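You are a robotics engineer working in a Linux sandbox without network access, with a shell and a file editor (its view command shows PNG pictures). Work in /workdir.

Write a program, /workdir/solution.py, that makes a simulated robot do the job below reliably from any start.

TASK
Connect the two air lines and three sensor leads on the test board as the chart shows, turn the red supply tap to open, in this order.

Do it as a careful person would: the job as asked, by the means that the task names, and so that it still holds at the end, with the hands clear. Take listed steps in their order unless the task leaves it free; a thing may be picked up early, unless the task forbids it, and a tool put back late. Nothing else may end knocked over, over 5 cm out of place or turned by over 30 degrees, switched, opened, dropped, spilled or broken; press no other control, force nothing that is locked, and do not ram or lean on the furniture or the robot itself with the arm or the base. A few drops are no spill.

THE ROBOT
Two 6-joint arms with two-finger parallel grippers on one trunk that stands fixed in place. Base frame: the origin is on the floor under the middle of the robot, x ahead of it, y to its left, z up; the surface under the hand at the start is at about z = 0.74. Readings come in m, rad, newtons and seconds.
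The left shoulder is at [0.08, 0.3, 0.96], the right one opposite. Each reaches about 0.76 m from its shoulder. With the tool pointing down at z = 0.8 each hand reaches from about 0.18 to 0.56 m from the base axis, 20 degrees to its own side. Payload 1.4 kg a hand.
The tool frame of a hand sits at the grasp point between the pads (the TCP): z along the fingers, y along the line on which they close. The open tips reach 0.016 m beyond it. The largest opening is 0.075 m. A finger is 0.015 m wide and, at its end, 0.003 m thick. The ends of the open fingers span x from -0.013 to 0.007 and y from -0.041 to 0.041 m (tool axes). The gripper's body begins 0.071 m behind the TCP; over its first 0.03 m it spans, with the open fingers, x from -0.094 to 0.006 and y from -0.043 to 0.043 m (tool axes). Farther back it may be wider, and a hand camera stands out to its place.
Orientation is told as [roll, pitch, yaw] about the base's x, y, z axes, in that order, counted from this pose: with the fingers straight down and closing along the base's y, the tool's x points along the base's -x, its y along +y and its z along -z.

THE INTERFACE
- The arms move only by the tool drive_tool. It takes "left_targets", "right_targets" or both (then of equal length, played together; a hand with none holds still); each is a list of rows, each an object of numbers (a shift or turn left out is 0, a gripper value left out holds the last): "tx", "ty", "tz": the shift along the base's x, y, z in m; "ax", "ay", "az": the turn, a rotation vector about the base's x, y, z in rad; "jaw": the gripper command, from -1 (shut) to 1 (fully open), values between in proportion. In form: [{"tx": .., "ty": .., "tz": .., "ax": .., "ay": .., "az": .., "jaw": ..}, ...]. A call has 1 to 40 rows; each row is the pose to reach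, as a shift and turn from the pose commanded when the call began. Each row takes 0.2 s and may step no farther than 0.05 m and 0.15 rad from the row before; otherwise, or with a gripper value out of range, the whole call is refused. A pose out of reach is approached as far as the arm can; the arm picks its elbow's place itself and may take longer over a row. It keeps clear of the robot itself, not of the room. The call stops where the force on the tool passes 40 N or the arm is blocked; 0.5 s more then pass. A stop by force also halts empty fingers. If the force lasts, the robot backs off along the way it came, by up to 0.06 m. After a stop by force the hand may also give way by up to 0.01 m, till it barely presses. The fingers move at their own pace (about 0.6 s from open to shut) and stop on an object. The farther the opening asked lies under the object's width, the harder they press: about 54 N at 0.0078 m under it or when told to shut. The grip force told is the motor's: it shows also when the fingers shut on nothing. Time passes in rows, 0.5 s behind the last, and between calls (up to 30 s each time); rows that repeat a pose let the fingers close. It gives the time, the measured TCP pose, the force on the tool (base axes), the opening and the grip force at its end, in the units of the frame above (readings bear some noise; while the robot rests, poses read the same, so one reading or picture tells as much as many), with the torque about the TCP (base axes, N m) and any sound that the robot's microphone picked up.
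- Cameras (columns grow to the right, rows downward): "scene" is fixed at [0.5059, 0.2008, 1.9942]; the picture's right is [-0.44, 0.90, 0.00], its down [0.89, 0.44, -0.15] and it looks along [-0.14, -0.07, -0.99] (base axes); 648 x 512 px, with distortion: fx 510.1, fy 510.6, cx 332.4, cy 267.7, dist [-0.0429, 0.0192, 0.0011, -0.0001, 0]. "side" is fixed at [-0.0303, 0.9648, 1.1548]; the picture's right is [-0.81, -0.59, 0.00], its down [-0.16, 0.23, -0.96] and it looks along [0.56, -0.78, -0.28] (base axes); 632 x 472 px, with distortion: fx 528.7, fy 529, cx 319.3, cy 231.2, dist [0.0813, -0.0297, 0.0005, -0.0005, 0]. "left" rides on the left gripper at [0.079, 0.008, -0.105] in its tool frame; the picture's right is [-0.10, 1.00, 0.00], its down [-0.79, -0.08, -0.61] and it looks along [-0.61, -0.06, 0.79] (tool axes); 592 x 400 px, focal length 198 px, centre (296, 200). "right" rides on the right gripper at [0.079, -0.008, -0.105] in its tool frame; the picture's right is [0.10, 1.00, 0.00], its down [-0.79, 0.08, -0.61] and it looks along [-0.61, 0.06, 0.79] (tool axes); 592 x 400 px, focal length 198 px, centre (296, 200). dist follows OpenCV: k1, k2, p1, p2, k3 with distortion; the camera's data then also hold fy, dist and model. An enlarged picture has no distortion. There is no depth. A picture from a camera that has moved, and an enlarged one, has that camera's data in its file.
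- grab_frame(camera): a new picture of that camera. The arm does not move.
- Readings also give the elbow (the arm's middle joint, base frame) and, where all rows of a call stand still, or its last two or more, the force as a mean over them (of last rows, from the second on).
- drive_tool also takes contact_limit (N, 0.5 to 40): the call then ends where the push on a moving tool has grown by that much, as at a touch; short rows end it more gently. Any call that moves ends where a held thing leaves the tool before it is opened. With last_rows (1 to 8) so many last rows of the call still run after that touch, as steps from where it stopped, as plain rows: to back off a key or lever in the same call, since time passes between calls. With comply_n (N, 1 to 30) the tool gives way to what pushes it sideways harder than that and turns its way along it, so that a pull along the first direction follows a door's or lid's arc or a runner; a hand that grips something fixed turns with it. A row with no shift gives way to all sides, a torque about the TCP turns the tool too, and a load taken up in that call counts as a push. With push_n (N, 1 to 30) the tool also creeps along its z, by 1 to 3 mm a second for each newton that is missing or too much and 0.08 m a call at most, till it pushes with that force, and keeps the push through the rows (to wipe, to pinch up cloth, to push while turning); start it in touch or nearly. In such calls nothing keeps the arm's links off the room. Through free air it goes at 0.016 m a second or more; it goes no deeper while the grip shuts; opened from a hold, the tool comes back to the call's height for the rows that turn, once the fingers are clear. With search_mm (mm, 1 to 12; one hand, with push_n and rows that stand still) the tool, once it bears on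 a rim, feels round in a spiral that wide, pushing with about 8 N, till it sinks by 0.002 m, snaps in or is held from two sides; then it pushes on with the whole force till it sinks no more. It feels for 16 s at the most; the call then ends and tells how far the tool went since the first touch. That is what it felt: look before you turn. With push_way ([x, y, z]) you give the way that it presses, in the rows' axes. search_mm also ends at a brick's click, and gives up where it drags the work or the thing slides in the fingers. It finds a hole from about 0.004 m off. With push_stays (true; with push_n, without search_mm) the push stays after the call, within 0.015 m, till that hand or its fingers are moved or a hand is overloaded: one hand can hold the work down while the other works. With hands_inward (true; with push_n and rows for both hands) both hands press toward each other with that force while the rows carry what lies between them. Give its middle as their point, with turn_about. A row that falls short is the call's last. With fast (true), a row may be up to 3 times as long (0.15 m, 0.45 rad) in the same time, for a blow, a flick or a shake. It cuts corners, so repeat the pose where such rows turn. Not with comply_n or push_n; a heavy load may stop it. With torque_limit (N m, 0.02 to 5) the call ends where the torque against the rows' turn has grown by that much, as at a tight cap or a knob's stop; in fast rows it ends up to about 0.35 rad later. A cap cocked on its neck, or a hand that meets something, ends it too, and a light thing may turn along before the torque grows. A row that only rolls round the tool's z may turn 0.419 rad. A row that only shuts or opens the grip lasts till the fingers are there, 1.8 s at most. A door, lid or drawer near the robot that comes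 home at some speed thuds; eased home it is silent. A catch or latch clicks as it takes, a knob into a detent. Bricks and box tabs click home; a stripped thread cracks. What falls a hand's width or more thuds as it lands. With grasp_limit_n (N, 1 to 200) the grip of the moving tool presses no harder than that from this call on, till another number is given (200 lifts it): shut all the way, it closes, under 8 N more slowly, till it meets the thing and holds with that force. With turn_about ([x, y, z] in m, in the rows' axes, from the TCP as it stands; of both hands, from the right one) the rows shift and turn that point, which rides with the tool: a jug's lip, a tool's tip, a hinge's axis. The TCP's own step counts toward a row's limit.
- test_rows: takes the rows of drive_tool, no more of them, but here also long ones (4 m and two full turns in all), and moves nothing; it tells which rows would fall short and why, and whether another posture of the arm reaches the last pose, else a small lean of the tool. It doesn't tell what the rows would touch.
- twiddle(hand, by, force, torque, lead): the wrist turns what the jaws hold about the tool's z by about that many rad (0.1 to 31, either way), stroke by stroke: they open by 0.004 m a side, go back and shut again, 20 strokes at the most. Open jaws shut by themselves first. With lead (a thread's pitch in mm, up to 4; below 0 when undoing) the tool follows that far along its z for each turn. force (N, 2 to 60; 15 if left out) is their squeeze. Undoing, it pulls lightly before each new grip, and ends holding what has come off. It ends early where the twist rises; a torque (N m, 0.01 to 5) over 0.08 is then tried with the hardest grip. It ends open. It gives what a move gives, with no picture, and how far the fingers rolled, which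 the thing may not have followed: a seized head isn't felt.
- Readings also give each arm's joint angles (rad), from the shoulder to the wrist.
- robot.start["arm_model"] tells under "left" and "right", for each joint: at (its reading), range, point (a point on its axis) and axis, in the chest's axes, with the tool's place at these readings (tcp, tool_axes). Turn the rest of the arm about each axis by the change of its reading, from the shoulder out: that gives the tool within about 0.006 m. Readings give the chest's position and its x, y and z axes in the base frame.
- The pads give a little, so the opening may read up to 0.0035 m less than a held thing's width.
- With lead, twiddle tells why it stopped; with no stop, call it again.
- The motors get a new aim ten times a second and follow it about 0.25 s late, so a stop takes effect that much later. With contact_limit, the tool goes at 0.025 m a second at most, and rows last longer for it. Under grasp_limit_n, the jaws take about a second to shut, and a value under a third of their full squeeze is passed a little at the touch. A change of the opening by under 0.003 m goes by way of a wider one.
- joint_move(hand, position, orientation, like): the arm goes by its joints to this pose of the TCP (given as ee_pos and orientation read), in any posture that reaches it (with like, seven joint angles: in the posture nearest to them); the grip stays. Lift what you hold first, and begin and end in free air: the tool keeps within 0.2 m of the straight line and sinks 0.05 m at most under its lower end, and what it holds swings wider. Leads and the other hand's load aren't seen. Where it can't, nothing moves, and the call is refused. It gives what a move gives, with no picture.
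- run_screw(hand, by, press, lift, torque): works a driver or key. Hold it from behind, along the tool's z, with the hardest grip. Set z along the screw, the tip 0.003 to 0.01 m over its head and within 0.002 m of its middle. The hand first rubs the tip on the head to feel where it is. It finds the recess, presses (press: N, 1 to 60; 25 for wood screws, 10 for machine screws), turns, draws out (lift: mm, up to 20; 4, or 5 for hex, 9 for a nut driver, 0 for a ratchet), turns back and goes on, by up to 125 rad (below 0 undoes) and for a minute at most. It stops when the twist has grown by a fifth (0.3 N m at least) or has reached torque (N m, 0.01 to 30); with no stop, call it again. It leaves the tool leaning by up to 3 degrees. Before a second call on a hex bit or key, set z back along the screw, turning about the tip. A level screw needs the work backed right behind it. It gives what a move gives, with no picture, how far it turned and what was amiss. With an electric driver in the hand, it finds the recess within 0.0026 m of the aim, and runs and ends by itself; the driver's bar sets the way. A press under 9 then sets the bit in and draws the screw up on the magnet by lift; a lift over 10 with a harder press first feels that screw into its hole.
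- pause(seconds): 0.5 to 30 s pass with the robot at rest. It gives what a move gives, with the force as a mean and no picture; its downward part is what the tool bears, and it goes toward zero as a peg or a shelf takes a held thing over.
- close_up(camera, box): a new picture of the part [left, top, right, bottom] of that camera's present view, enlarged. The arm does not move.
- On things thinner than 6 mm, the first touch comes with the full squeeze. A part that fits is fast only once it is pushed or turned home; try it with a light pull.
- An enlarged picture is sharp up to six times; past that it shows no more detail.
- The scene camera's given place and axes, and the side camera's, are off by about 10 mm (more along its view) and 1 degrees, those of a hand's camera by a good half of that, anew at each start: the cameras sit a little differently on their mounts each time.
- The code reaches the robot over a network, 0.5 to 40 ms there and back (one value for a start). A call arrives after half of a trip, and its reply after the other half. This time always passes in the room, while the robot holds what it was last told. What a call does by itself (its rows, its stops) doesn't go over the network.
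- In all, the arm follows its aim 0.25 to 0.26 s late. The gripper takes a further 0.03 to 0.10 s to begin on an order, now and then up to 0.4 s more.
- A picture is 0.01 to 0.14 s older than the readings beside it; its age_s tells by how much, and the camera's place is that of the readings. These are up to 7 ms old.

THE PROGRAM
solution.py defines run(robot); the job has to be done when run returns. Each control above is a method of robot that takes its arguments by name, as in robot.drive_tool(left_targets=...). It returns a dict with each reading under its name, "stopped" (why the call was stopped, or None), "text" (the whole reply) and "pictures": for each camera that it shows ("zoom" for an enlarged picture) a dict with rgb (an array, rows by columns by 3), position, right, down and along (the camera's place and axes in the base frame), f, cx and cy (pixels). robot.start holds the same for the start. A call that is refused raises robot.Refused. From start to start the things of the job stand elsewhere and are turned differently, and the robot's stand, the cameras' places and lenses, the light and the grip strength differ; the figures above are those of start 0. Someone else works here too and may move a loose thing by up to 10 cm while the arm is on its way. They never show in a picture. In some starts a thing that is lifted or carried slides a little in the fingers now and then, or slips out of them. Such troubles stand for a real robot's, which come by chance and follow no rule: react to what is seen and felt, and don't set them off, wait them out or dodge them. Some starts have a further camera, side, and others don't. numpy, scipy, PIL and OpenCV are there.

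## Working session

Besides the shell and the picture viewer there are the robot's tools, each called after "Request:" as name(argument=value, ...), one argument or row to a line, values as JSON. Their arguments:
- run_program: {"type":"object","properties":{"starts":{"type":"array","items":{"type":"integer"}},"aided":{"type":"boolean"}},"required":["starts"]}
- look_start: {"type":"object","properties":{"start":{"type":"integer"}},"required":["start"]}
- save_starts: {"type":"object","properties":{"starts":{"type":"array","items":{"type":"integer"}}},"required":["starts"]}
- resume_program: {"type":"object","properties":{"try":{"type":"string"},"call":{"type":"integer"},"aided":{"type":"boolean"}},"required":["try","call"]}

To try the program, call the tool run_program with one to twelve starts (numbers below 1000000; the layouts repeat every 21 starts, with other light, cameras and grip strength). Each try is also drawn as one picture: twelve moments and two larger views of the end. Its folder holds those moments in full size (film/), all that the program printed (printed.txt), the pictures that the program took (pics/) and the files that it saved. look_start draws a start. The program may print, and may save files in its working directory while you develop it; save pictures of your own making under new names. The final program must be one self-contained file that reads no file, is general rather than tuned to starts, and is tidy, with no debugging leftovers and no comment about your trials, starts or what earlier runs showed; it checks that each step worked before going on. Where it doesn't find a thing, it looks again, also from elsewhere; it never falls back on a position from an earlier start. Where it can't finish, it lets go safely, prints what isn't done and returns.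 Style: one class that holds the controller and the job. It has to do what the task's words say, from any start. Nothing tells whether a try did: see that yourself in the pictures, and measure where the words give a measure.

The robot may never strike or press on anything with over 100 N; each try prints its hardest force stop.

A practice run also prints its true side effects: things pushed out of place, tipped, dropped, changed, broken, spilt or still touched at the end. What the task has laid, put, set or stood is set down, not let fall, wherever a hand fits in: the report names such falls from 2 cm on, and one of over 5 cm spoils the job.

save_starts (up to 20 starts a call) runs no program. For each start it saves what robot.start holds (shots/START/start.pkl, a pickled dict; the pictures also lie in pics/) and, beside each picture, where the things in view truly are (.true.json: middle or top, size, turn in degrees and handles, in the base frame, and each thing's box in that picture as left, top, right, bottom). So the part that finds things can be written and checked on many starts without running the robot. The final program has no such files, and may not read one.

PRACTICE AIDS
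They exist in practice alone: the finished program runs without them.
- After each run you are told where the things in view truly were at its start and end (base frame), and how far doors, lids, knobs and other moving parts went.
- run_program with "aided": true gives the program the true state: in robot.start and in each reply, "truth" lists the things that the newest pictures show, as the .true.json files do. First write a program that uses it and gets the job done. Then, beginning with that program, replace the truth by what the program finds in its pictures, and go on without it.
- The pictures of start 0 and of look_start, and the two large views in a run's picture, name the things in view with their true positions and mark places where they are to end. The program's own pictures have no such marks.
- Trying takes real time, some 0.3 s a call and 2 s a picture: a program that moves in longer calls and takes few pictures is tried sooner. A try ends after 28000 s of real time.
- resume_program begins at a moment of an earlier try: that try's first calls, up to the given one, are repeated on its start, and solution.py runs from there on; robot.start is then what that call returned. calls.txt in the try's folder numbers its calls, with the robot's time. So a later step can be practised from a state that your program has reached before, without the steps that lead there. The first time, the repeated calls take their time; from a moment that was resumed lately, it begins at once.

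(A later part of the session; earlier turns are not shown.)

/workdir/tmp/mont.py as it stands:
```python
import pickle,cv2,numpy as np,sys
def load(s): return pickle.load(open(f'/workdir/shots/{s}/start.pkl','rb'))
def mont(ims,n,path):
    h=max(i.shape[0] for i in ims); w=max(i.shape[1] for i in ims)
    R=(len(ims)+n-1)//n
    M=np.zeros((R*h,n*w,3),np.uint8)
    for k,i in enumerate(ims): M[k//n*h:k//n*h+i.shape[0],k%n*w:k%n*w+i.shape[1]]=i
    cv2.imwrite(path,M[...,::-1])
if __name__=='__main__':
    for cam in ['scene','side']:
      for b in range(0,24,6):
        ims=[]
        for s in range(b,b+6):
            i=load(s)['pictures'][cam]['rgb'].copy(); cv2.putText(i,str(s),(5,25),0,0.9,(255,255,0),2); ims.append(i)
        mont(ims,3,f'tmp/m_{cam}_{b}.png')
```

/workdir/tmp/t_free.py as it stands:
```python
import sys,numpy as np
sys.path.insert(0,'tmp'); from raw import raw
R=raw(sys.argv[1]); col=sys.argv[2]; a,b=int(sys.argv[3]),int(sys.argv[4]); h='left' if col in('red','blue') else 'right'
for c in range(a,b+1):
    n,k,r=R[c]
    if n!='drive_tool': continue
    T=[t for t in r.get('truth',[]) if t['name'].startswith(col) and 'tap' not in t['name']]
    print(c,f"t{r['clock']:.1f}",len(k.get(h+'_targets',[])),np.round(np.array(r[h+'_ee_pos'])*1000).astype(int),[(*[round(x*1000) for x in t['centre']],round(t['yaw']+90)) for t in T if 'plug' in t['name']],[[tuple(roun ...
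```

```bash
cd /workdir; cat tmp/v.py | head -30; cat tmp/mp.py; for s in 0 1 4; do ls runs/017_start$s/*wide* | head -30 | xargs -n1 basename | tr '\n' ' '; echo; done; grep -n 'calibrate right' runs/017_start[014]/log.txt | cut -c1-60;  grep 'wide' runs/017_start4/log.txt | head -14 | tr '\n' ' '
```

```text
import pickle,sys,glob
for f in ['a_head','b_vis']: exec(compile(open(f'/workdir/src/{f}.py').read(),f,'exec'))
sys.path.insert(0,'/workdir/tmp')
from mont import mont
np.set_printoptions(precision=2,suppress=True,linewidth=200)
def rpose(r,h): return np.array(r[h+'_ee_pos']), Rotation.from_euler('xyz',r[h+'_orientation']).as_matrix()@TOOL_DOWN
def eview(e):
    h=e['k']['camera']; v=make_view(list(e['r']['pictures'].values())[0]); hide_hand(v,*rpose(e['last'],h),e['last'][h+'_width']); return v
def draw(v,edges,good=None,im=None,sc=1):
    if im is None:
        im=np.clip(v.rgb,0,255).astype('u1'); im[(v.hidden>0)&(cv2.erode(v.hidden,np.ones((3,3),'u1'))==0)]=(255,0,255); im=cv2.resize(im,None,fx=sc,fy=sc,interpolation=cv2.INTER_CUBIC)
    if edges is not None:
      for k,p in enumerate(project(v,edges[0])):
        if np.abs(p).max()<3000: cv2.circle(im,tuple(np.round(((p+.5)*sc-.5)*8).astype(int)),7,(0,255,0) if good is None or good[k] else (255,0,0),-1,cv2.LINE_AA,3)
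    return im
def dload(path):
    d=pickle.load(open(path,'rb')); v=SimpleNamespace(**d['view']); v.rgb=v.rgb.astype(np.float32); v.masks={}; d['v']=v; return d
import sys,cv2,numpy as np,os
# usage: mp.py out ncols scale files...
out,n,sc=sys.argv[1],int(sys.argv[2]),float(sys.argv[3]); ims=[]
for f in sys.argv[4:]:
    i=cv2.imread(f); i=cv2.resize(i,None,fx=sc,fy=sc,interpolation=cv2.INTER_AREA if sc<1 else cv2.INTER_CUBIC); cv2.putText(i,os.path.basename(f)[:-4],(3,14),0,0.5,(0,255,255),1); ims.append(i)
h=max(i.shape[0] for i in ims); w=max(i.shape[1] for i in ims)
M=np.zeros(((len(ims)+n-1)//n*h,n*w,3),np.uint8)
for k,i in enumerate(ims): M[k//n*h:k//n*h+i.shape[0],k%n*w:k%n*w+i.shape[1]]=i
cv2.imwrite(out,M)
d010_wide.jpg d013_wide.jpg d027_wide.jpg d038_wide.jpg d040_wide.jpg d041_wide.jpg d058_wide.jpg d061_wide.jpg d064_wide.jpg d067_wide.jpg d070_wide.jpg d073_wide.jpg d076_wide.jpg d078_wide.jpg d081_wide.jpg d091_wide.jpg d096_wide.jpg d108_wide.jpg d125_wide.jpg d128_wide.jpg d142_wide.jpg d154_wide.jpg d156_wide.jpg d158_wide.jpg d177_wide.jpg d180_wide.jpg 
d010_wide.jpg d013_wide.jpg d028_wide.jpg d029_wide.jpg d031_wide.jpg d032_wide.jpg d034_wide.jpg d036_wide.jpg d037_wide.jpg d039_wide.jpg d040_wide.jpg d042_wide.jpg d043_wide.jpg d045_wide.jpg d046_wide.jpg d047_wide.jpg d049_wide.jpg d050_wide.jpg d051_wide.jpg d052_wide.jpg d054_wide.jpg d055_wide.jpg d057_wide.jpg d058_wide.jpg d060_wide.jpg d062_wide.jpg d063_wide.jpg d065_wide.jpg d066_wide.jpg d068_wide.jpg 
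d013_wide.jpg d026_wide.jpg d043_wide.jpg d046_wide.jpg d058_wide.jpg d097_wide.jpg d102_wide.jpg d120_wide.jpg d122_wide.jpg d124_wide.jpg d126_wide.jpg d128_wide.jpg d130_wide.jpg d132_wide.jpg d134_wide.jpg d136_wide.jpg d138_wide.jpg d140_wide.jpg d142_wide.jpg d144_wide.jpg 
runs/017_start0/log.txt:159:c172 t243 calibrate right ([5.3 
runs/017_start1/log.txt:296:c455 t502 calibrate right ([-1.1
runs/017_start4/log.txt:156:c186 t259 calibrate right ([-0.9
~c29 t35<13> wide ~c58 t79<26> wide ~c93 t127<43> wide ~c96 t130<46> wide ~c124 t183<58> wide ~c210 t289<97> wide ~c214 t292<102> wide ~c252 t346<120> wide ~c257 t352<122> wide ~c262 t358<124> wide ~c267 t364<126> wide ~c272 t369<128> wide ~c277 t375<130> wide ~c282 t381<132> wide 
```

```bash
cd /workdir; python3 tmp/mp.py tmp/m.png 3 1.05 runs/017_start0/d091_wide.jpg runs/017_start0/d096_wide.jpg runs/017_start1/d010_wide.jpg runs/017_start4/d097_wide.jpg runs/017_start4/d120_wide.jpg runs/017_start1/d028_wide.jpg runs/017_start0/d058_wide.jpg runs/017_start0/d177_wide.jpg runs/017_start1/d031_wide.jpg
```

```text
(no output)
```

View /workdir/tmp/m.png

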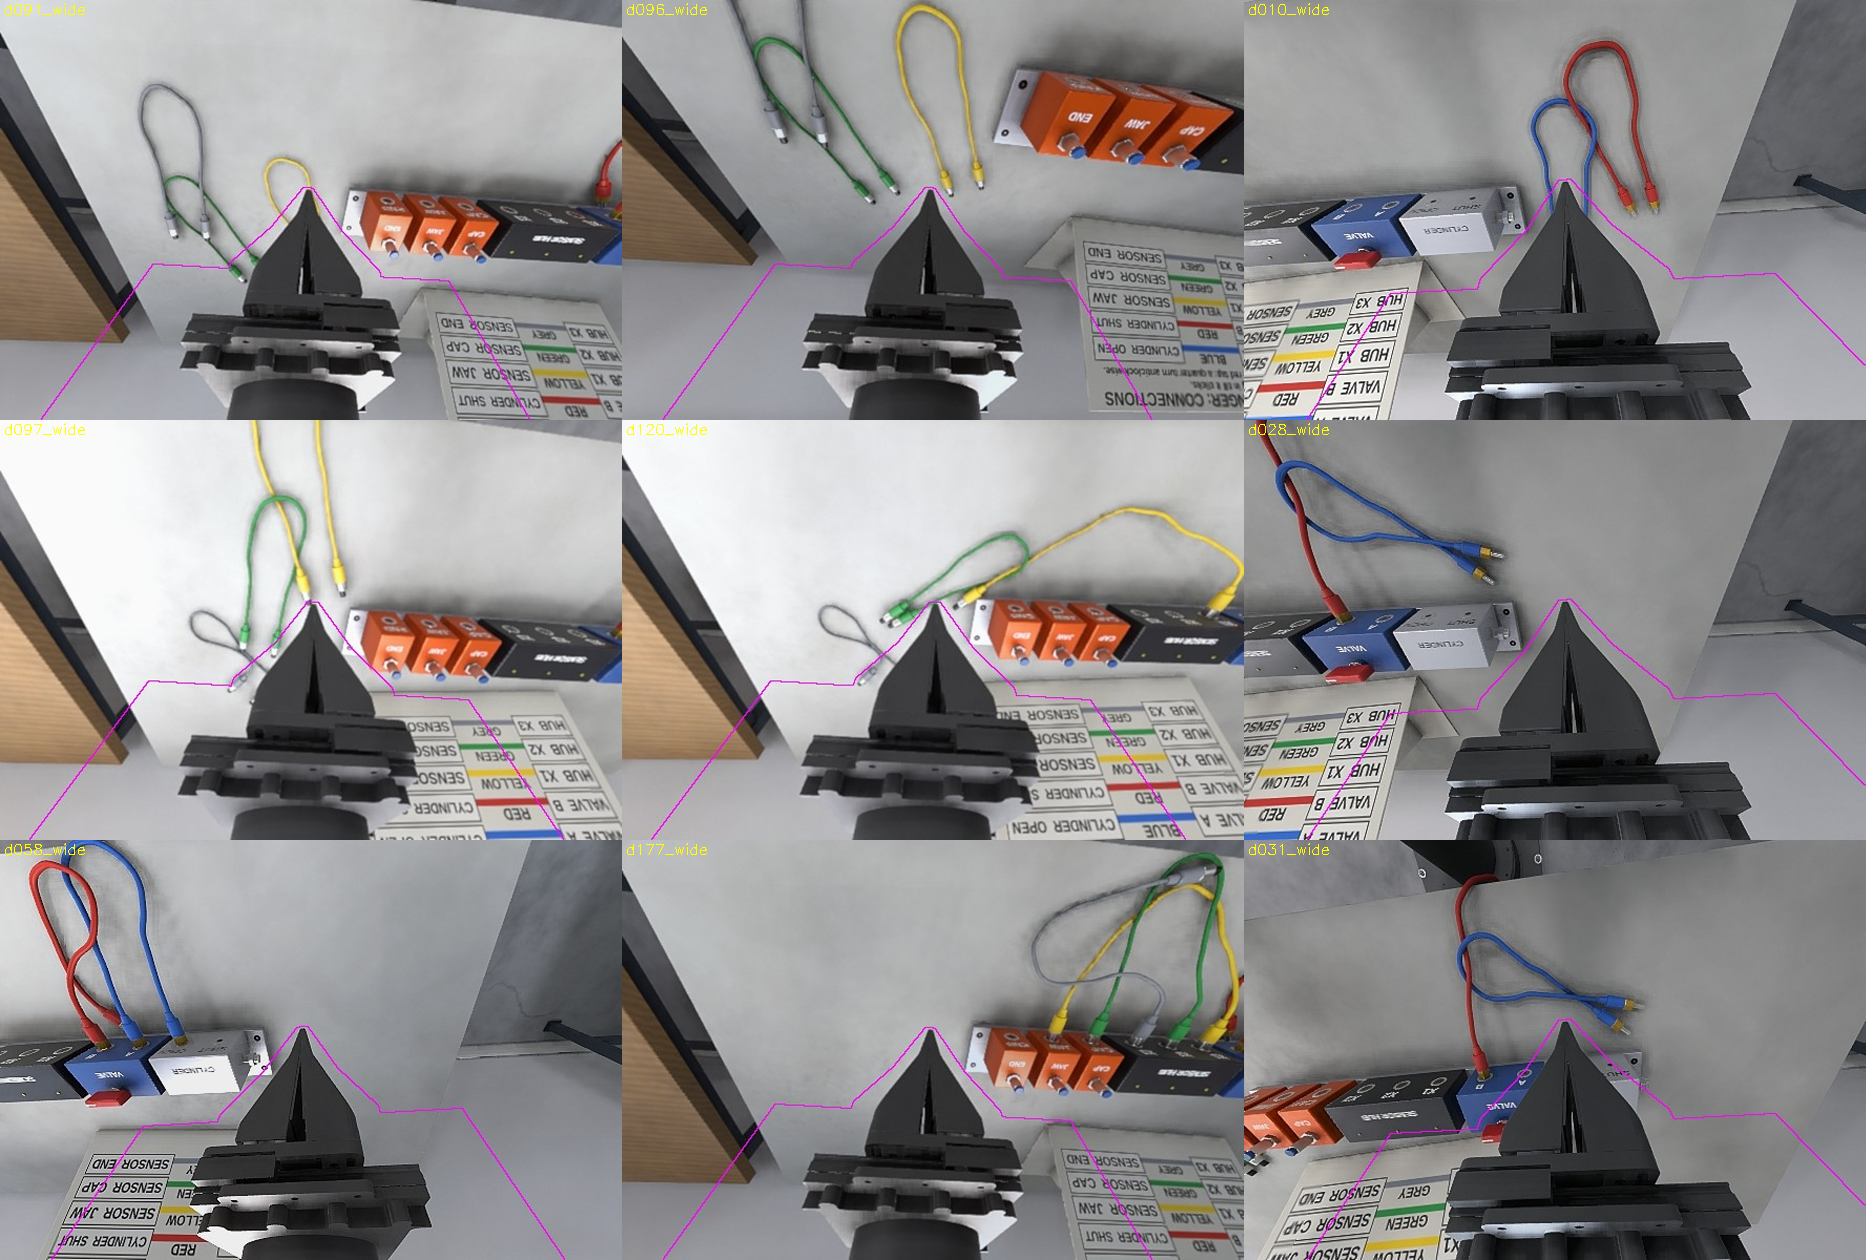

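```bash
cd /workdir; python3 tmp/t_free.py runs/017_start1 red 38 47; python3 tmp/t_free.py runs/017_start1 blue 38 47; echo; grep '=====' runs/016_start17/log.txt | sed -n 5,6p; python3 tmp/t_free.py runs/016_start17 yellow 180 206 | cut -c1-200; echo; python3 tmp/t_free.py runs/017_start0 red 95 104;  python3 tmp/t_free.py runs/017_start4 red 100 110
```

```text
39 t51.5 5 [479 495 770] [(490, 544, 747, 21), (493, 509, 747, 27)] [[(308, 478, 745), (329, 429, 753)]]
41 t53.8 6 [479 495 751] [(490, 544, 747, 21), (493, 509, 747, 27)] [[(308, 478, 745), (329, 429, 753)]]
43 t55.4 4 [479 495 751] [(490, 544, 747, 21), (493, 509, 747, 27)] [[(308, 478, 745), (329, 429, 753)]]
44 t64.2 40 [385 475 795] [(261, 437, 514, 112), (398, 489, 791, 25)] [[(219, 401, 695), (229, 395, 730)]]
45 t72.7 40 [380 289 799] [(254, 274, 498, 109), (395, 290, 793, 11)] [[(208, 246, 678), (216, 239, 715)]]
46 t79.6 32 [379 148 797] [(278, 208, 497, 58), (391, 141, 789, 0)] [[(220, 205, 712), (363, 141, 790)]]
39 t51.5 5 [479 495 770] [(549, 446, 747, -2), (556, 395, 747, -2)] [[(367, 448, 746), (365, 392, 743)]]
41 t53.8 6 [479 495 751] [(549, 446, 747, -2), (556, 395, 747, -2)] [[(367, 448, 746), (365, 392, 743)]]
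43 t55.4 4 [479 495 751] [(549, 446, 747, -2), (556, 395, 747, -2)] [[(367, 448, 746), (365, 392, 743)]]
44 t64.2 40 [385 475 795] [(456, 464, 748, 14), (474, 385, 748, -4)] [[(275, 426, 760), (278, 383, 744)]]
45 t72.7 40 [380 289 799] [(424, 371, 748, 229), (438, 353, 749, 207)] [[(266, 274, 754), (286, 238, 761)]]
46 t79.6 32 [379 148 797] [(385, 327, 748, 245), (406, 310, 749, 220)] [[(260, 189, 757), (290, 160, 758)]]

c167 t214 ===== yellow JAW [362 -246 738] 28
c194 t254 ===== yellow X1 [308 -26 741] 86.1
181 t241.9 4 [ 407 -147  792] [(422, -146, 783, 1), (355, -55, 748, 64)] [[(233, -185, 741), (256, -206, 744)]]
183 t243.3 4 [ 416 -147  793] [(428, -146, 782, 0), (345, -42, 748, 72)] [[(242, -182, 743), (262, -206, 744)]]
185 t245.2 4 [ 420 -147  792] [(434, -146, 782, 0), (327, -28, 748, 80)] [[(251, -185, 742), (269, -205, 744)]]
186 t246.6 4 [ 418 -147  792] [(434, -146, 782, 0), (320, -22, 748, 82)] [[(252, -184, 742), (272, -203, 744)]]
187 t247.9 4 [ 419 -147  792] [(434, -146, 782, 0), (313, -17, 748, 84)] [[(253, -178, 743), (268, -201, 744)]]
188 t249.6 6 [ 412 -147  817] [(434, -146, 782, 0), (308, -13, 748, 86)] [[(254, -177, 743), (270, -199, 744)]]
190 t251.3 5 [ 413 -148  870] [(434, -146, 782, 0), (308, -13, 748, 86)] [[(254, -177, 743), (270, -199, 744)]]
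191 t253.7 9 [ 370 -318  913] [(434, -146, 782, 0), (308, -13, 748, 86)] [[(254, -177, 743), (270, -199, 744)]]
195 t259.8 24 [310 -22 800] [(434, -146, 782, 0), (308, -13, 748, 86)] [[(254, -177, 743), (270, -199, 744)]]
197 t261.7 5 [304 -24 777] [(434, -146, 782, 0), (308, -13, 748, 86)] [[(254, -177, 743), (270, -199, 744)]]
199 t263.8 7 [302 -27 760] [(434, -146, 782, 0), (308, -13, 748, 86)] [[(254, -177, 743), (270, -199, 744)]]
201 t265.6 4 [302 -26 760] [(434, -146, 782, 0), (306, -13, 747, 88)] [[(254, -177, 742), (270, -199, 744)]]
202 t274.3 40 [329   7 804] [(434, -146, 782, 0), (339, 16, 790, 60)] [[(251, -126, 748), (262, -149, 743)]]
203 t282.8 40 [366  54 805] [(433, -146, 782, 0), (380, 56, 793, 20)] [[(268, -67, 754), (275, -87, 750)]]
204 t287.7 21 [384  76 805] [(433, -146, 782, 0), (399, 75, 795, 1)] [[(337, 54, 785), (372, -134, 777)]]
206 t289.7 7 [402  77 796] [(433, -146, 782, 0), (414, 77, 785, 1)] [[(352, 58, 777), (373, -134, 777)]]

96 t129.4 5 [601 504 755] [(614, 511, 748, 30), (639, 468, 747, 30)] [[(446, 469, 743), (615, 454, 747)]]
98 t131.0 4 [601 505 755] [(613, 515, 748, 31), (639, 468, 748, 30)] [[(446, 469, 743), (615, 454, 748)]]
99 t139.8 40 [520 504 798] [(533, 513, 790, 31), (575, 473, 748, 32)] [[(371, 500, 747), (380, 454, 743)]]
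100 t148.3 40 [409 504 804] [(422, 513, 796, 31), (469, 475, 748, 31)] [[(263, 500, 747), (273, 454, 743)]]
101 t156.8 40 [382 347 806] [(397, 353, 800, 16), (406, 442, 748, 67)] [[(236, 378, 751), (250, 339, 746)]]
102 t164.7 37 [378 192 798] [(394, 192, 791, 1), (417, 203, 748, 28)] [[(232, 225, 745), (374, 181, 746)]]
104 t166.7 7 [399 191 788] [(414, 189, 781, 1), (425, 199, 747, 30)] [[(243, 223, 749), (377, 174, 745)]]
101 t138.5 7 [515 529 762] [(522, 577, 747, 10), (531, 527, 747, 10)] [[(336, 545, 743), (345, 492, 743)]]
103 t140.2 4 [515 530 762] [(522, 577, 747, 10), (531, 527, 748, 10)] [[(336, 545, 743), (345, 492, 743)]]
104 t148.9 40 [410 528 809] [(448, 560, 748, -1), (426, 524, 794, 10)] [[(254, 568, 743), (250, 514, 752)]]
105 t157.5 40 [381 364 814] [(382, 517, 748, 34), (396, 364, 800, 5)] [[(214, 430, 742), (219, 371, 756)]]
106 t166.1 40 [378 188 804] [(342, 387, 748, 50), (393, 190, 791, 0)] [[(201, 261, 739), (216, 202, 750)]]
107 t166.8 1 [378 188 804] [(342, 387, 748, 50), (393, 190, 791, 0)] [[(201, 261, 739), (216, 202, 750)]]
109 t168.8 7 [400 187 794] [(342, 384, 748, 52), (415, 188, 780, 0)] [[(212, 247, 741), (235, 190, 748)]]
```

```bash
cd /workdir; cat > tmp/x_carry.py <<'E'
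import numpy as np, cv2
def run(robot):
    f=open('log.txt','w')
    def show(r):
        T=[t for t in r.get('truth',[]) if t['name'].startswith(('red air','blue air'))]
        print(f"t{r['clock']:.1f}",np.round(np.array(r['left_ee_pos'])*1000).astype(int),[(t['name'][0],*[round(x*1000) for x in t['centre']],round(t['yaw']+90)%180) for t in T if 'plug' in t['name']],[[tuple(round(x*1000) for x in p) for p in t['corners'][1:3]] for t in T if 'corners' in t and t['name'][0]=='r'],file=f,flush=True)
    def go(d,n,k):
        for i in range(k):
            r=robot.drive_tool(left_targets=[dict(tx=d[0]*(j+1)/n/k,ty=d[1]*(j+1)/n/k,tz=d[2]*(j+1)/n/k) for j in range(n)]); show(r)
            p=robot.grab_frame(camera='left')['pictures']['left']['rgb']; go.n+=1; cv2.imwrite(f'x{go.n:02d}.jpg',p[...,::-1])
    go.n=0
    robot.grab_frame(camera='side') if 'side' in robot.start.get('pictures',{}) else 0
    go((0,0,0.05),5,2); go((-0.1,-0.015,0),3,7); go((0,-0.1,0),7,3)
E
cp tmp/x_carry.py solution.py
```

```text
(no output)
```

Request:
resume_program(
  try="017_start1",
  call=43,
  aided=true,
)

```text
start 1: the program ran to its end; ended at 72 s after 24 calls; force stops 0; side effects: tr red line b is still touched; picture: runs/018_start1/film.png
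truly, at the start (base frame, m): blue air line middle [0.431, 0.422, 0.745]; blue air plug middle [0.549, 0.446, 0.747], turned -92.0 degrees; blue air plug middle [0.556, 0.395, 0.747], turned -92.0 degrees; red air line middle [0.38, 0.481, 0.746]; red air plug middle [0.49, 0.544, 0.747], turned -69.0 degrees; red air plug middle [0.493, 0.509, 0.747], turned -63.0 degrees; yellow sensor lead middle [0.342, -0.362, 0.743]; yellow sensor plug middle [0.446, -0.299, 0.747], turned -71.0 degrees; yellow sensor plug middle [0.462, -0.346, 0.747], turned -71.0 degrees; green sensor lead middle [0.501, -0.439, 0.743]; green sensor plug middle [0.594, -0.361, 0.747], turned -62.0 degrees; green sensor plug middle [0.618, -0.405, 0.747], turned -62.0 degrees; grey sensor lead middle [0.294, -0.512, 0.743]; grey sensor plug middle [0.414, -0.491, 0.747], turned -92.0 degrees; grey sensor plug middle [0.412, -0.541, 0.747], turned -92.0 degrees; red supply tap middle [0.494, 0.165, 0.834], turned to 0.0 degrees (shut 0.0, open 90.0)
truly, at the end (base frame, m): blue air line middle [0.326, 0.331, 0.752]; blue air plug middle [0.43, 0.389, 0.749], turned -66.0 degrees; blue air plug middle [0.437, 0.376, 0.747], turned -60.0 degrees; red air line middle [0.253, 0.327, 0.69]; red air plug middle [0.252, 0.33, 0.506], turned 22.0 degrees; red air plug middle [0.386, 0.385, 0.777], turned -63.0 degrees; yellow sensor lead middle [0.342, -0.362, 0.743]; yellow sensor plug middle [0.446, -0.299, 0.747], turned -71.0 degrees; yellow sensor plug middle [0.462, -0.346, 0.747], turned -71.0 degrees; green sensor lead middle [0.501, -0.439, 0.743]; green sensor plug middle [0.594, -0.361, 0.747], turned -62.0 degrees; green sensor plug middle [0.618, -0.405, 0.747], turned -62.0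 degrees; grey sensor lead middle [0.294, -0.512, 0.743]; grey sensor plug middle [0.414, -0.491, 0.747], turned -92.0 degrees; grey sensor plug middle [0.412, -0.541, 0.747], turned -92.0 degrees; red supply tap middle [0.494, 0.165, 0.834], turned to 0.0 degrees (shut 0.0, open 90.0)
truly, parts that move: red supply tap turns from 0 (shut) to 90 (open) degrees: 0 at the start, 0 to 0 on the way, 0 at the end
```

```bash
cd /workdir; cat runs/018_start1/log.txt; python3 tmp/mp.py tmp/m.png 4 0.75 runs/018_start1/x0[1-8].jpg
```

```text
t57.0 [476 493 752] [('b', 547, 447, 748, 179), ('b', 555, 395, 748, 178), ('r', 490, 544, 748, 21), ('r', 490, 507, 748, 27)] [[(307, 479, 745), (325, 429, 753)]]
t58.6 [468 489 771] [('b', 536, 465, 748, 7), ('b', 552, 396, 748, 177), ('r', 477, 535, 748, 22), ('r', 481, 502, 765, 27)] [[(297, 465, 745), (319, 418, 759)]]
t59.7 [456 485 774] [('b', 526, 465, 748, 10), ('b', 545, 400, 748, 1), ('r', 463, 531, 748, 21), ('r', 470, 497, 768, 28)] [[(286, 451, 746), (311, 406, 761)]]
t60.9 [443 480 777] [('b', 513, 462, 748, 11), ('b', 536, 405, 748, 4), ('r', 422, 558, 748, 36), ('r', 457, 491, 771, 28)] [[(271, 436, 745), (302, 395, 761)]]
t62.0 [427 478 777] [('b', 495, 453, 748, 8), ('b', 505, 406, 748, 5), ('r', 224, 504, 558, 99), ('r', 441, 489, 770, 28)] [[(232, 419, 735), (417, 476, 772)]]
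t63.1 [414 476 779] [('b', 484, 449, 748, 6), ('b', 499, 407, 748, 6), ('r', 223, 544, 576, 104), ('r', 429, 489, 773, 28)] [[(225, 421, 728), (283, 404, 760)]]
t64.3 [400 475 780] [('b', 472, 446, 749, 4), ('b', 490, 407, 748, 7), ('r', 270, 462, 530, 96), ('r', 414, 488, 774, 28)] [[(223, 412, 707), (240, 397, 744)]]
t65.4 [386 473 780] [('b', 460, 427, 748, 177), ('b', 479, 407, 747, 8), ('r', 270, 366, 513, 102), ('r', 400, 486, 774, 28)] [[(219, 387, 693), (266, 373, 540)]]
t66.5 [371 473 780] [('b', 448, 432, 749, 179), ('b', 473, 408, 747, 9), ('r', 263, 357, 507, 118), ('r', 385, 486, 774, 28)] [[(217, 366, 689), (217, 366, 696)]]
t68.5 [372 442 781] [('b', 442, 416, 749, 5), ('b', 458, 404, 747, 16), ('r', 260, 358, 505, 116), ('r', 386, 455, 776, 27)] [[(210, 354, 686), (210, 353, 693)]]
t70.4 [371 409 781] [('b', 437, 404, 749, 14), ('b', 446, 391, 747, 23), ('r', 255, 350, 505, 113), ('r', 385, 420, 775, 27)] [[(204, 334, 685), (205, 332, 699)]]
t72.4 [372 375 783] [('b', 430, 389, 749, 24), ('b', 437, 376, 747, 30), ('r', 252, 333, 506, 112), ('r', 386, 385, 777, 27)] [[(202, 307, 686), (210, 301, 722)]]
```

View /workdir/tmp/m.png

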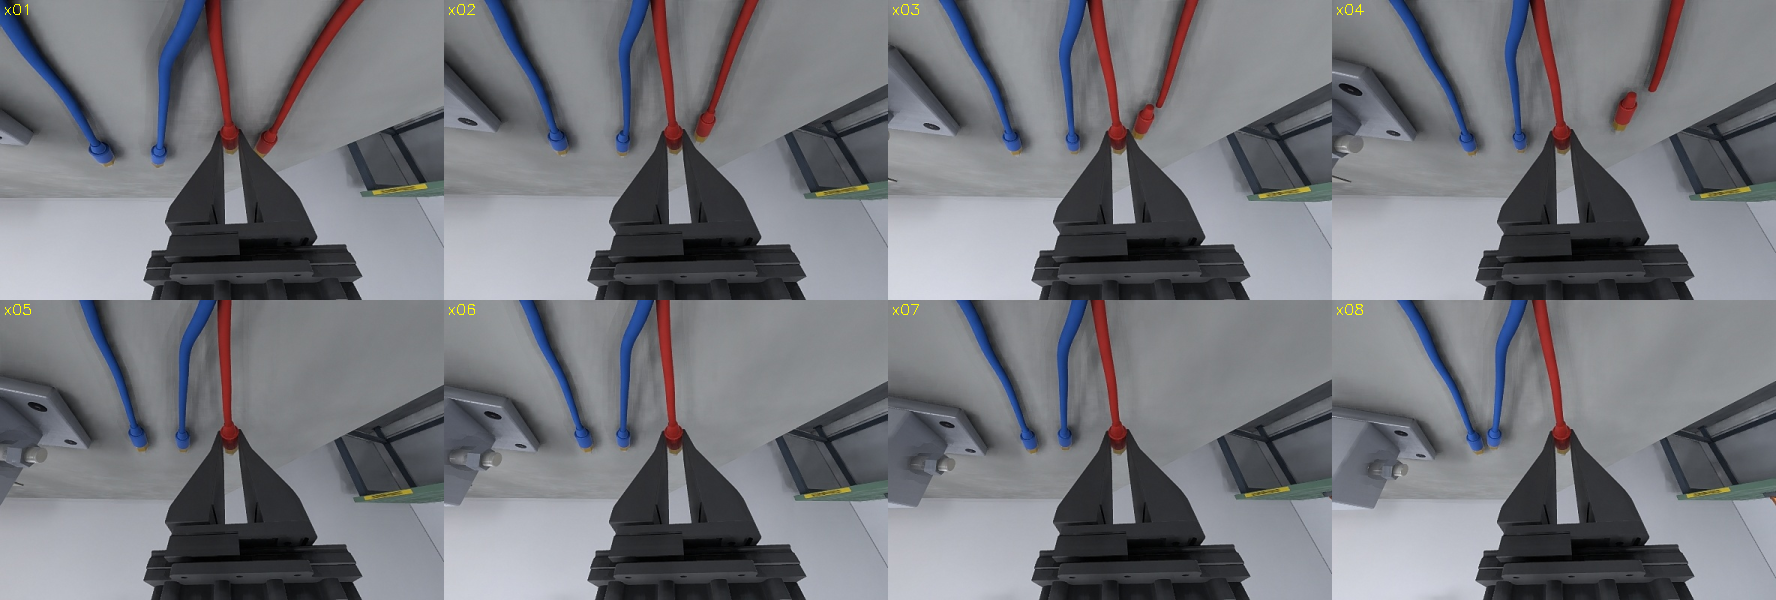

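```bash
cd /workdir; cat > tmp/x_carry.py <<'E'
import numpy as np, cv2
def run(robot):
    f=open('log.txt','w')
    def show(r):
        T=[t for t in r.get('truth',[]) if t['name'].startswith(('red air','blue air'))]
        print(f"t{r['clock']:.1f}",np.round(np.array(r['left_ee_pos'])*1000).astype(int),[(t['name'][0],*[round(x*1000) for x in t['centre']],round(t['yaw']+90)%180) for t in T if 'plug' in t['name'] and t['name'][0]=='r'],[[tuple(round(x*1000) for x in p) for p in t['corners'][1:3]] for t in T if 'corners' in t and t['name'][0]=='r'],file=f,flush=True)
    def go(d,n,k):
        d=np.r_[d,np.zeros(6-len(d))]
        for i in range(k):
            r=robot.drive_tool(left_targets=[dict(zip(('tx','ty','tz','ax','ay','az'),(d*(j+1)/n/k).tolist())) for j in range(n)]); show(r)
    #X
E
x(){ sed "s/#X/$1/" tmp/x_carry.py > solution.py; }; x "go((0,0,0.05),5,2); go((0,0,0),10,3); go((0,-0.06,0),5,3); go((-0.1,-0.04,0),4,6); go((0,-0.15,0),10,3)"
```

```text
(no output)
```

Request:
resume_program(
  try="017_start1",
  call=43,
  aided=true,
)

```text
start 1: the program ran to its end; ended at 86 s after 17 calls; force stops 0; side effects: tr red line b is still touched; picture: runs/019_start1/film.png
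truly, at the start (base frame, m): blue air line middle [0.431, 0.422, 0.745]; blue air plug middle [0.549, 0.446, 0.747], turned -92.0 degrees; blue air plug middle [0.556, 0.395, 0.747], turned -92.0 degrees; red air line middle [0.38, 0.481, 0.746]; red air plug middle [0.49, 0.544, 0.747], turned -69.0 degrees; red air plug middle [0.493, 0.509, 0.747], turned -63.0 degrees; yellow sensor lead middle [0.342, -0.362, 0.743]; yellow sensor plug middle [0.446, -0.299, 0.747], turned -71.0 degrees; yellow sensor plug middle [0.462, -0.346, 0.747], turned -71.0 degrees; green sensor lead middle [0.501, -0.439, 0.743]; green sensor plug middle [0.594, -0.361, 0.747], turned -62.0 degrees; green sensor plug middle [0.618, -0.405, 0.747], turned -62.0 degrees; grey sensor lead middle [0.294, -0.512, 0.743]; grey sensor plug middle [0.414, -0.491, 0.747], turned -92.0 degrees; grey sensor plug middle [0.412, -0.541, 0.747], turned -92.0 degrees; red supply tap middle [0.494, 0.165, 0.834], turned to 0.0 degrees (shut 0.0, open 90.0)
truly, at the end (base frame, m): blue air line middle [0.324, 0.198, 0.759]; blue air plug middle [0.412, 0.278, 0.75], turned -56.0 degrees; blue air plug middle [0.423, 0.268, 0.747], turned -47.0 degrees; red air line middle [0.26, 0.218, 0.762]; red air plug middle [0.31, 0.345, 0.748], turned -34.0 degrees; red air plug middle [0.389, 0.243, 0.783], turned -64.0 degrees; yellow sensor lead middle [0.342, -0.362, 0.743]; yellow sensor plug middle [0.446, -0.299, 0.747], turned -71.0 degrees; yellow sensor plug middle [0.462, -0.346, 0.747], turned -71.0 degrees; green sensor lead middle [0.501, -0.439, 0.743]; green sensor plug middle [0.594, -0.361, 0.747], turned -62.0 degrees; green sensor plug middle [0.618, -0.405, 0.747], turned -62.0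 degrees; grey sensor lead middle [0.294, -0.512, 0.743]; grey sensor plug middle [0.414, -0.491, 0.747], turned -92.0 degrees; grey sensor plug middle [0.412, -0.541, 0.747], turned -92.0 degrees; red supply tap middle [0.494, 0.165, 0.834], turned to 0.0 degrees (shut 0.0, open 90.0)
truly, parts that move: red supply tap turns from 0 (shut) to 90 (open) degrees: 0 at the start, 0 to 0 on the way, 0 at the end
```

```bash
cd /workdir; x(){ sed "s/#X/$1/" tmp/x_carry.py > solution.py; }; x "go((0,0,0.022),5,1); go((-0.1,-0.015,0),3,7); go((0,-0.15,0),10,3); go((0,0,0.03),5,2)"
```

```text
(no output)
```

Request:
resume_program(
  try="017_start1",
  call=43,
  aided=true,
)

```text
start 1: the program ran to its end; ended at 75 s after 13 calls; force stops 0; side effects: tr red line b is still touched; picture: runs/020_start1/film.png
truly, at the start (base frame, m): blue air line middle [0.431, 0.422, 0.745]; blue air plug middle [0.549, 0.446, 0.747], turned -92.0 degrees; blue air plug middle [0.556, 0.395, 0.747], turned -92.0 degrees; red air line middle [0.38, 0.481, 0.746]; red air plug middle [0.49, 0.544, 0.747], turned -69.0 degrees; red air plug middle [0.493, 0.509, 0.747], turned -63.0 degrees; yellow sensor lead middle [0.342, -0.362, 0.743]; yellow sensor plug middle [0.446, -0.299, 0.747], turned -71.0 degrees; yellow sensor plug middle [0.462, -0.346, 0.747], turned -71.0 degrees; green sensor lead middle [0.501, -0.439, 0.743]; green sensor plug middle [0.594, -0.361, 0.747], turned -62.0 degrees; green sensor plug middle [0.618, -0.405, 0.747], turned -62.0 degrees; grey sensor lead middle [0.294, -0.512, 0.743]; grey sensor plug middle [0.414, -0.491, 0.747], turned -92.0 degrees; grey sensor plug middle [0.412, -0.541, 0.747], turned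 -92.0 degrees; red supply tap middle [0.494, 0.165, 0.834], turned to 0.0 degrees (shut 0.0, open 90.0)
truly, at the end (base frame, m): blue air line middle [0.332, 0.274, 0.755]; blue air plug middle [0.423, 0.351, 0.749], turned -62.0 degrees; blue air plug middle [0.433, 0.338, 0.747], turned -46.0 degrees; red air line middle [0.263, 0.293, 0.756]; red air plug middle [0.334, 0.399, 0.748], turned -46.0 degrees; red air plug middle [0.382, 0.334, 0.774], turned -63.0 degrees; yellow sensor lead middle [0.342, -0.362, 0.743]; yellow sensor plug middle [0.446, -0.299, 0.747], turned -71.0 degrees; yellow sensor plug middle [0.462, -0.346, 0.747], turned -71.0 degrees; green sensor lead middle [0.501, -0.439, 0.743]; green sensor plug middle [0.594, -0.361, 0.747], turned -62.0 degrees; green sensor plug middle [0.618, -0.405, 0.747], turned -62.0 degrees; grey sensor lead middle [0.294, -0.512, 0.743]; grey sensor plug middle [0.414, -0.491, 0.747], turned -92.0 degrees; grey sensor plug middle [0.412, -0.541, 0.747], turned -92.0 degrees; red supply tap middle [0.494, 0.165, 0.834], turned to 0.0 degrees (shut 0.0, open 90.0)
truly, parts that move: red supply tap turns from 0 (shut) to 90 (open) degrees: 0 at the start, 0 to 0 on the way, 0 at the end
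```

```bash
cd /workdir; cat runs/019_start1/log.txt; echo; cat runs/020_start1/log.txt
```

```text
t57.0 [477 494 752] [('r', 489, 543, 748, 21), ('r', 490, 507, 747, 27)] [[(306, 478, 745), (326, 429, 753)]]
t58.5 [468 489 771] [('r', 477, 535, 748, 22), ('r', 481, 502, 765, 27)] [[(296, 465, 745), (319, 418, 758)]]
t61.0 [466 488 771] [('r', 479, 496, 748, 7), ('r', 479, 501, 765, 27)] [[(292, 456, 747), (319, 412, 762)]]
t63.5 [466 488 772] [('r', 479, 497, 748, 7), ('r', 479, 501, 765, 27)] [[(292, 456, 747), (319, 412, 762)]]
t66.0 [467 488 772] [('r', 479, 497, 748, 8), ('r', 479, 501, 766, 27)] [[(293, 455, 748), (319, 412, 763)]]
t67.6 [473 471 777] [('r', 479, 498, 748, 8), ('r', 486, 483, 771, 27)] [[(294, 450, 750), (313, 409, 766)]]
t69.1 [471 450 778] [('r', 478, 497, 748, 17), ('r', 485, 461, 772, 27)] [[(296, 431, 748), (318, 386, 767)]]
t70.6 [471 430 777] [('r', 470, 494, 748, 24), ('r', 485, 441, 771, 27)] [[(294, 412, 748), (317, 367, 767)]]
t71.9 [454 423 777] [('r', 450, 483, 748, 30), ('r', 468, 435, 770, 27)] [[(281, 387, 746), (309, 344, 763)]]
t73.2 [438 416 779] [('r', 432, 473, 748, 32), ('r', 452, 427, 773, 27)] [[(270, 367, 745), (300, 326, 762)]]
t74.6 [421 410 780] [('r', 418, 461, 748, 34), ('r', 435, 421, 774, 27)] [[(257, 352, 745), (289, 313, 761)]]
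t75.9 [405 403 781] [('r', 401, 452, 748, 35), ('r', 419, 414, 775, 27)] [[(243, 340, 745), (277, 302, 762)]]
t77.2 [388 396 781] [('r', 389, 441, 748, 34), ('r', 402, 407, 775, 27)] [[(228, 333, 745), (261, 294, 761)]]
t78.5 [371 390 782] [('r', 376, 432, 748, 33), ('r', 385, 401, 777, 27)] [[(214, 326, 744), (246, 287, 761)]]
t81.0 [376 341 784] [('r', 356, 416, 748, 38), ('r', 391, 349, 778, 26)] [[(202, 297, 748), (233, 258, 769)]]
t83.6 [377 291 784] [('r', 334, 387, 748, 48), ('r', 392, 296, 778, 26)] [[(200, 253, 746), (231, 209, 770)]]
t86.1 [375 241 789] [('r', 310, 345, 748, 56), ('r', 389, 243, 783, 26)] [[(196, 194, 746), (223, 155, 772)]]

t57.0 [479 494 751] [('r', 490, 544, 748, 21), ('r', 493, 508, 747, 27)] [[(307, 478, 745), (328, 429, 753)]]
t58.1 [462 488 752] [('r', 469, 539, 748, 25), ('r', 477, 501, 748, 27)] [[(292, 460, 745), (316, 413, 753)]]
t59.2 [450 483 752] [('r', 456, 533, 748, 26), ('r', 465, 495, 748, 27)] [[(281, 449, 745), (308, 403, 753)]]
t60.3 [434 480 753] [('r', 440, 528, 748, 29), ('r', 449, 492, 748, 28)] [[(269, 436, 745), (297, 391, 753)]]
t61.5 [419 478 753] [('r', 426, 521, 748, 30), ('r', 434, 491, 748, 28)] [[(257, 425, 745), (288, 382, 753)]]
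t62.6 [403 476 753] [('r', 407, 516, 748, 32), ('r', 417, 489, 748, 28)] [[(243, 413, 745), (277, 373, 753)]]
t63.7 [388 473 753] [('r', 392, 511, 748, 32), ('r', 402, 486, 748, 28)] [[(230, 406, 745), (266, 367, 753)]]
t64.8 [374 472 753] [('r', 383, 506, 748, 33), ('r', 388, 485, 748, 28)] [[(220, 402, 744), (255, 363, 753)]]
t67.3 [372 425 753] [('r', 363, 493, 748, 33), ('r', 386, 438, 748, 26)] [[(198, 391, 745), (228, 346, 753)]]
t69.8 [371 376 754] [('r', 345, 475, 748, 39), ('r', 386, 386, 749, 27)] [[(192, 364, 744), (218, 311, 753)]]
t72.4 [374 330 755] [('r', 319, 432, 748, 53), ('r', 389, 338, 749, 27)] [[(196, 287, 743), (233, 241, 753)]]
t73.9 [374 327 769] [('r', 320, 423, 748, 52), ('r', 389, 335, 764, 27)] [[(197, 279, 743), (227, 237, 757)]]
t75.4 [367 326 780] [('r', 334, 399, 748, 44), ('r', 382, 334, 774, 27)] [[(196, 269, 744), (226, 229, 762)]]
```

```bash
cd /workdir; x(){ sed "s/#X/$1/" tmp/x_carry.py > solution.py; }; x "go((0,0,0.05),5,2); go((0,0,0),10,1); go((-0.1,-0.015,0),3,7)"
```

```text
(no output)
```

Request:
resume_program(
  try="017_start1",
  call=43,
  aided=true,
)

```text
start 1: the program ran to its end; ended at 69 s after 10 calls; force stops 0; side effects: tr red line b is still touched; picture: runs/021_start1/film.png
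truly, at the start (base frame, m): blue air line middle [0.431, 0.422, 0.745]; blue air plug middle [0.549, 0.446, 0.747], turned -92.0 degrees; blue air plug middle [0.556, 0.395, 0.747], turned -92.0 degrees; red air line middle [0.38, 0.481, 0.746]; red air plug middle [0.49, 0.544, 0.747], turned -69.0 degrees; red air plug middle [0.493, 0.509, 0.747], turned -63.0 degrees; yellow sensor lead middle [0.342, -0.362, 0.743]; yellow sensor plug middle [0.446, -0.299, 0.747], turned -71.0 degrees; yellow sensor plug middle [0.462, -0.346, 0.747], turned -71.0 degrees; green sensor lead middle [0.501, -0.439, 0.743]; green sensor plug middle [0.594, -0.361, 0.747], turned -62.0 degrees; green sensor plug middle [0.618, -0.405, 0.747], turned -62.0 degrees; grey sensor lead middle [0.294, -0.512, 0.743]; grey sensor plug middle [0.414, -0.491, 0.747], turned -92.0 degrees; grey sensor plug middle [0.412, -0.541, 0.747], turned -92.0 degrees; red supply tap middle [0.494, 0.165, 0.834], turned to 0.0 degrees (shut 0.0, open 90.0)
truly, at the end (base frame, m): blue air line middle [0.341, 0.402, 0.75]; blue air plug middle [0.447, 0.445, 0.748], turned -84.0 degrees; blue air plug middle [0.472, 0.397, 0.748], turned -85.0 degrees; red air line middle [0.26, 0.405, 0.691]; red air plug middle [0.248, 0.408, 0.507], turned 32.0 degrees; red air plug middle [0.386, 0.485, 0.775], turned -62.0 degrees; yellow sensor lead middle [0.342, -0.362, 0.743]; yellow sensor plug middle [0.446, -0.299, 0.747], turned -71.0 degrees; yellow sensor plug middle [0.462, -0.346, 0.747], turned -71.0 degrees; green sensor lead middle [0.501, -0.439, 0.743]; green sensor plug middle [0.594, -0.361, 0.747], turned -62.0 degrees; green sensor plug middle [0.618, -0.405, 0.747], turned -62.0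 degrees; grey sensor lead middle [0.294, -0.512, 0.743]; grey sensor plug middle [0.414, -0.491, 0.747], turned -92.0 degrees; grey sensor plug middle [0.412, -0.541, 0.747], turned -92.0 degrees; red supply tap middle [0.494, 0.165, 0.834], turned to 0.0 degrees (shut 0.0, open 90.0)
truly, parts that move: red supply tap turns from 0 (shut) to 90 (open) degrees: 0 at the start, 0 to 0 on the way, 0 at the end
```

```bash
cd /workdir; x(){ sed "s/#X/$1/" tmp/x_carry.py > solution.py; }; x "go((0,0,0.05),5,2); go((-0.1,-0.1,0),4,7)"
```

```text
(no output)
```

Request:
resume_program(
  try="017_start1",
  call=43,
  aided=true,
)

```text
start 1: the program ran to its end; ended at 68 s after 9 calls; force stops 0; side effects: tr red line b is still touched; picture: runs/022_start1/film.png
truly, at the start (base frame, m): blue air line middle [0.431, 0.422, 0.745]; blue air plug middle [0.549, 0.446, 0.747], turned -92.0 degrees; blue air plug middle [0.556, 0.395, 0.747], turned -92.0 degrees; red air line middle [0.38, 0.481, 0.746]; red air plug middle [0.49, 0.544, 0.747], turned -69.0 degrees; red air plug middle [0.493, 0.509, 0.747], turned -63.0 degrees; yellow sensor lead middle [0.342, -0.362, 0.743]; yellow sensor plug middle [0.446, -0.299, 0.747], turned -71.0 degrees; yellow sensor plug middle [0.462, -0.346, 0.747], turned -71.0 degrees; green sensor lead middle [0.501, -0.439, 0.743]; green sensor plug middle [0.594, -0.361, 0.747], turned -62.0 degrees; green sensor plug middle [0.618, -0.405, 0.747], turned -62.0 degrees; grey sensor lead middle [0.294, -0.512, 0.743]; grey sensor plug middle [0.414, -0.491, 0.747], turned -92.0 degrees; grey sensor plug middle [0.412, -0.541, 0.747], turned -92.0 degrees; red supply tap middle [0.494, 0.165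, 0.834], turned to 0.0 degrees (shut 0.0, open 90.0)
truly, at the end (base frame, m): blue air line middle [0.334, 0.335, 0.75]; blue air plug middle [0.439, 0.386, 0.748], turned -73.0 degrees; blue air plug middle [0.454, 0.37, 0.748], turned -66.0 degrees; red air line middle [0.255, 0.332, 0.69]; red air plug middle [0.238, 0.343, 0.506], turned 33.0 degrees; red air plug middle [0.386, 0.401, 0.776], turned -63.0 degrees; yellow sensor lead middle [0.342, -0.362, 0.743]; yellow sensor plug middle [0.446, -0.299, 0.747], turned -71.0 degrees; yellow sensor plug middle [0.462, -0.346, 0.747], turned -71.0 degrees; green sensor lead middle [0.501, -0.439, 0.743]; green sensor plug middle [0.594, -0.361, 0.747], turned -62.0 degrees; green sensor plug middle [0.618, -0.405, 0.747], turned -62.0 degrees; grey sensor lead middle [0.294, -0.512, 0.743]; grey sensor plug middle [0.414, -0.491, 0.747], turned -92.0 degrees; grey sensor plug middle [0.412, -0.541, 0.747], turned -92.0 degrees; red supply tap middle [0.494, 0.165, 0.834], turned to 0.0 degrees (shut 0.0, open 90.0)
truly, parts that move: red supply tap turns from 0 (shut) to 90 (open) degrees: 0 at the start, 0 to 0 on the way, 0 at the end
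```

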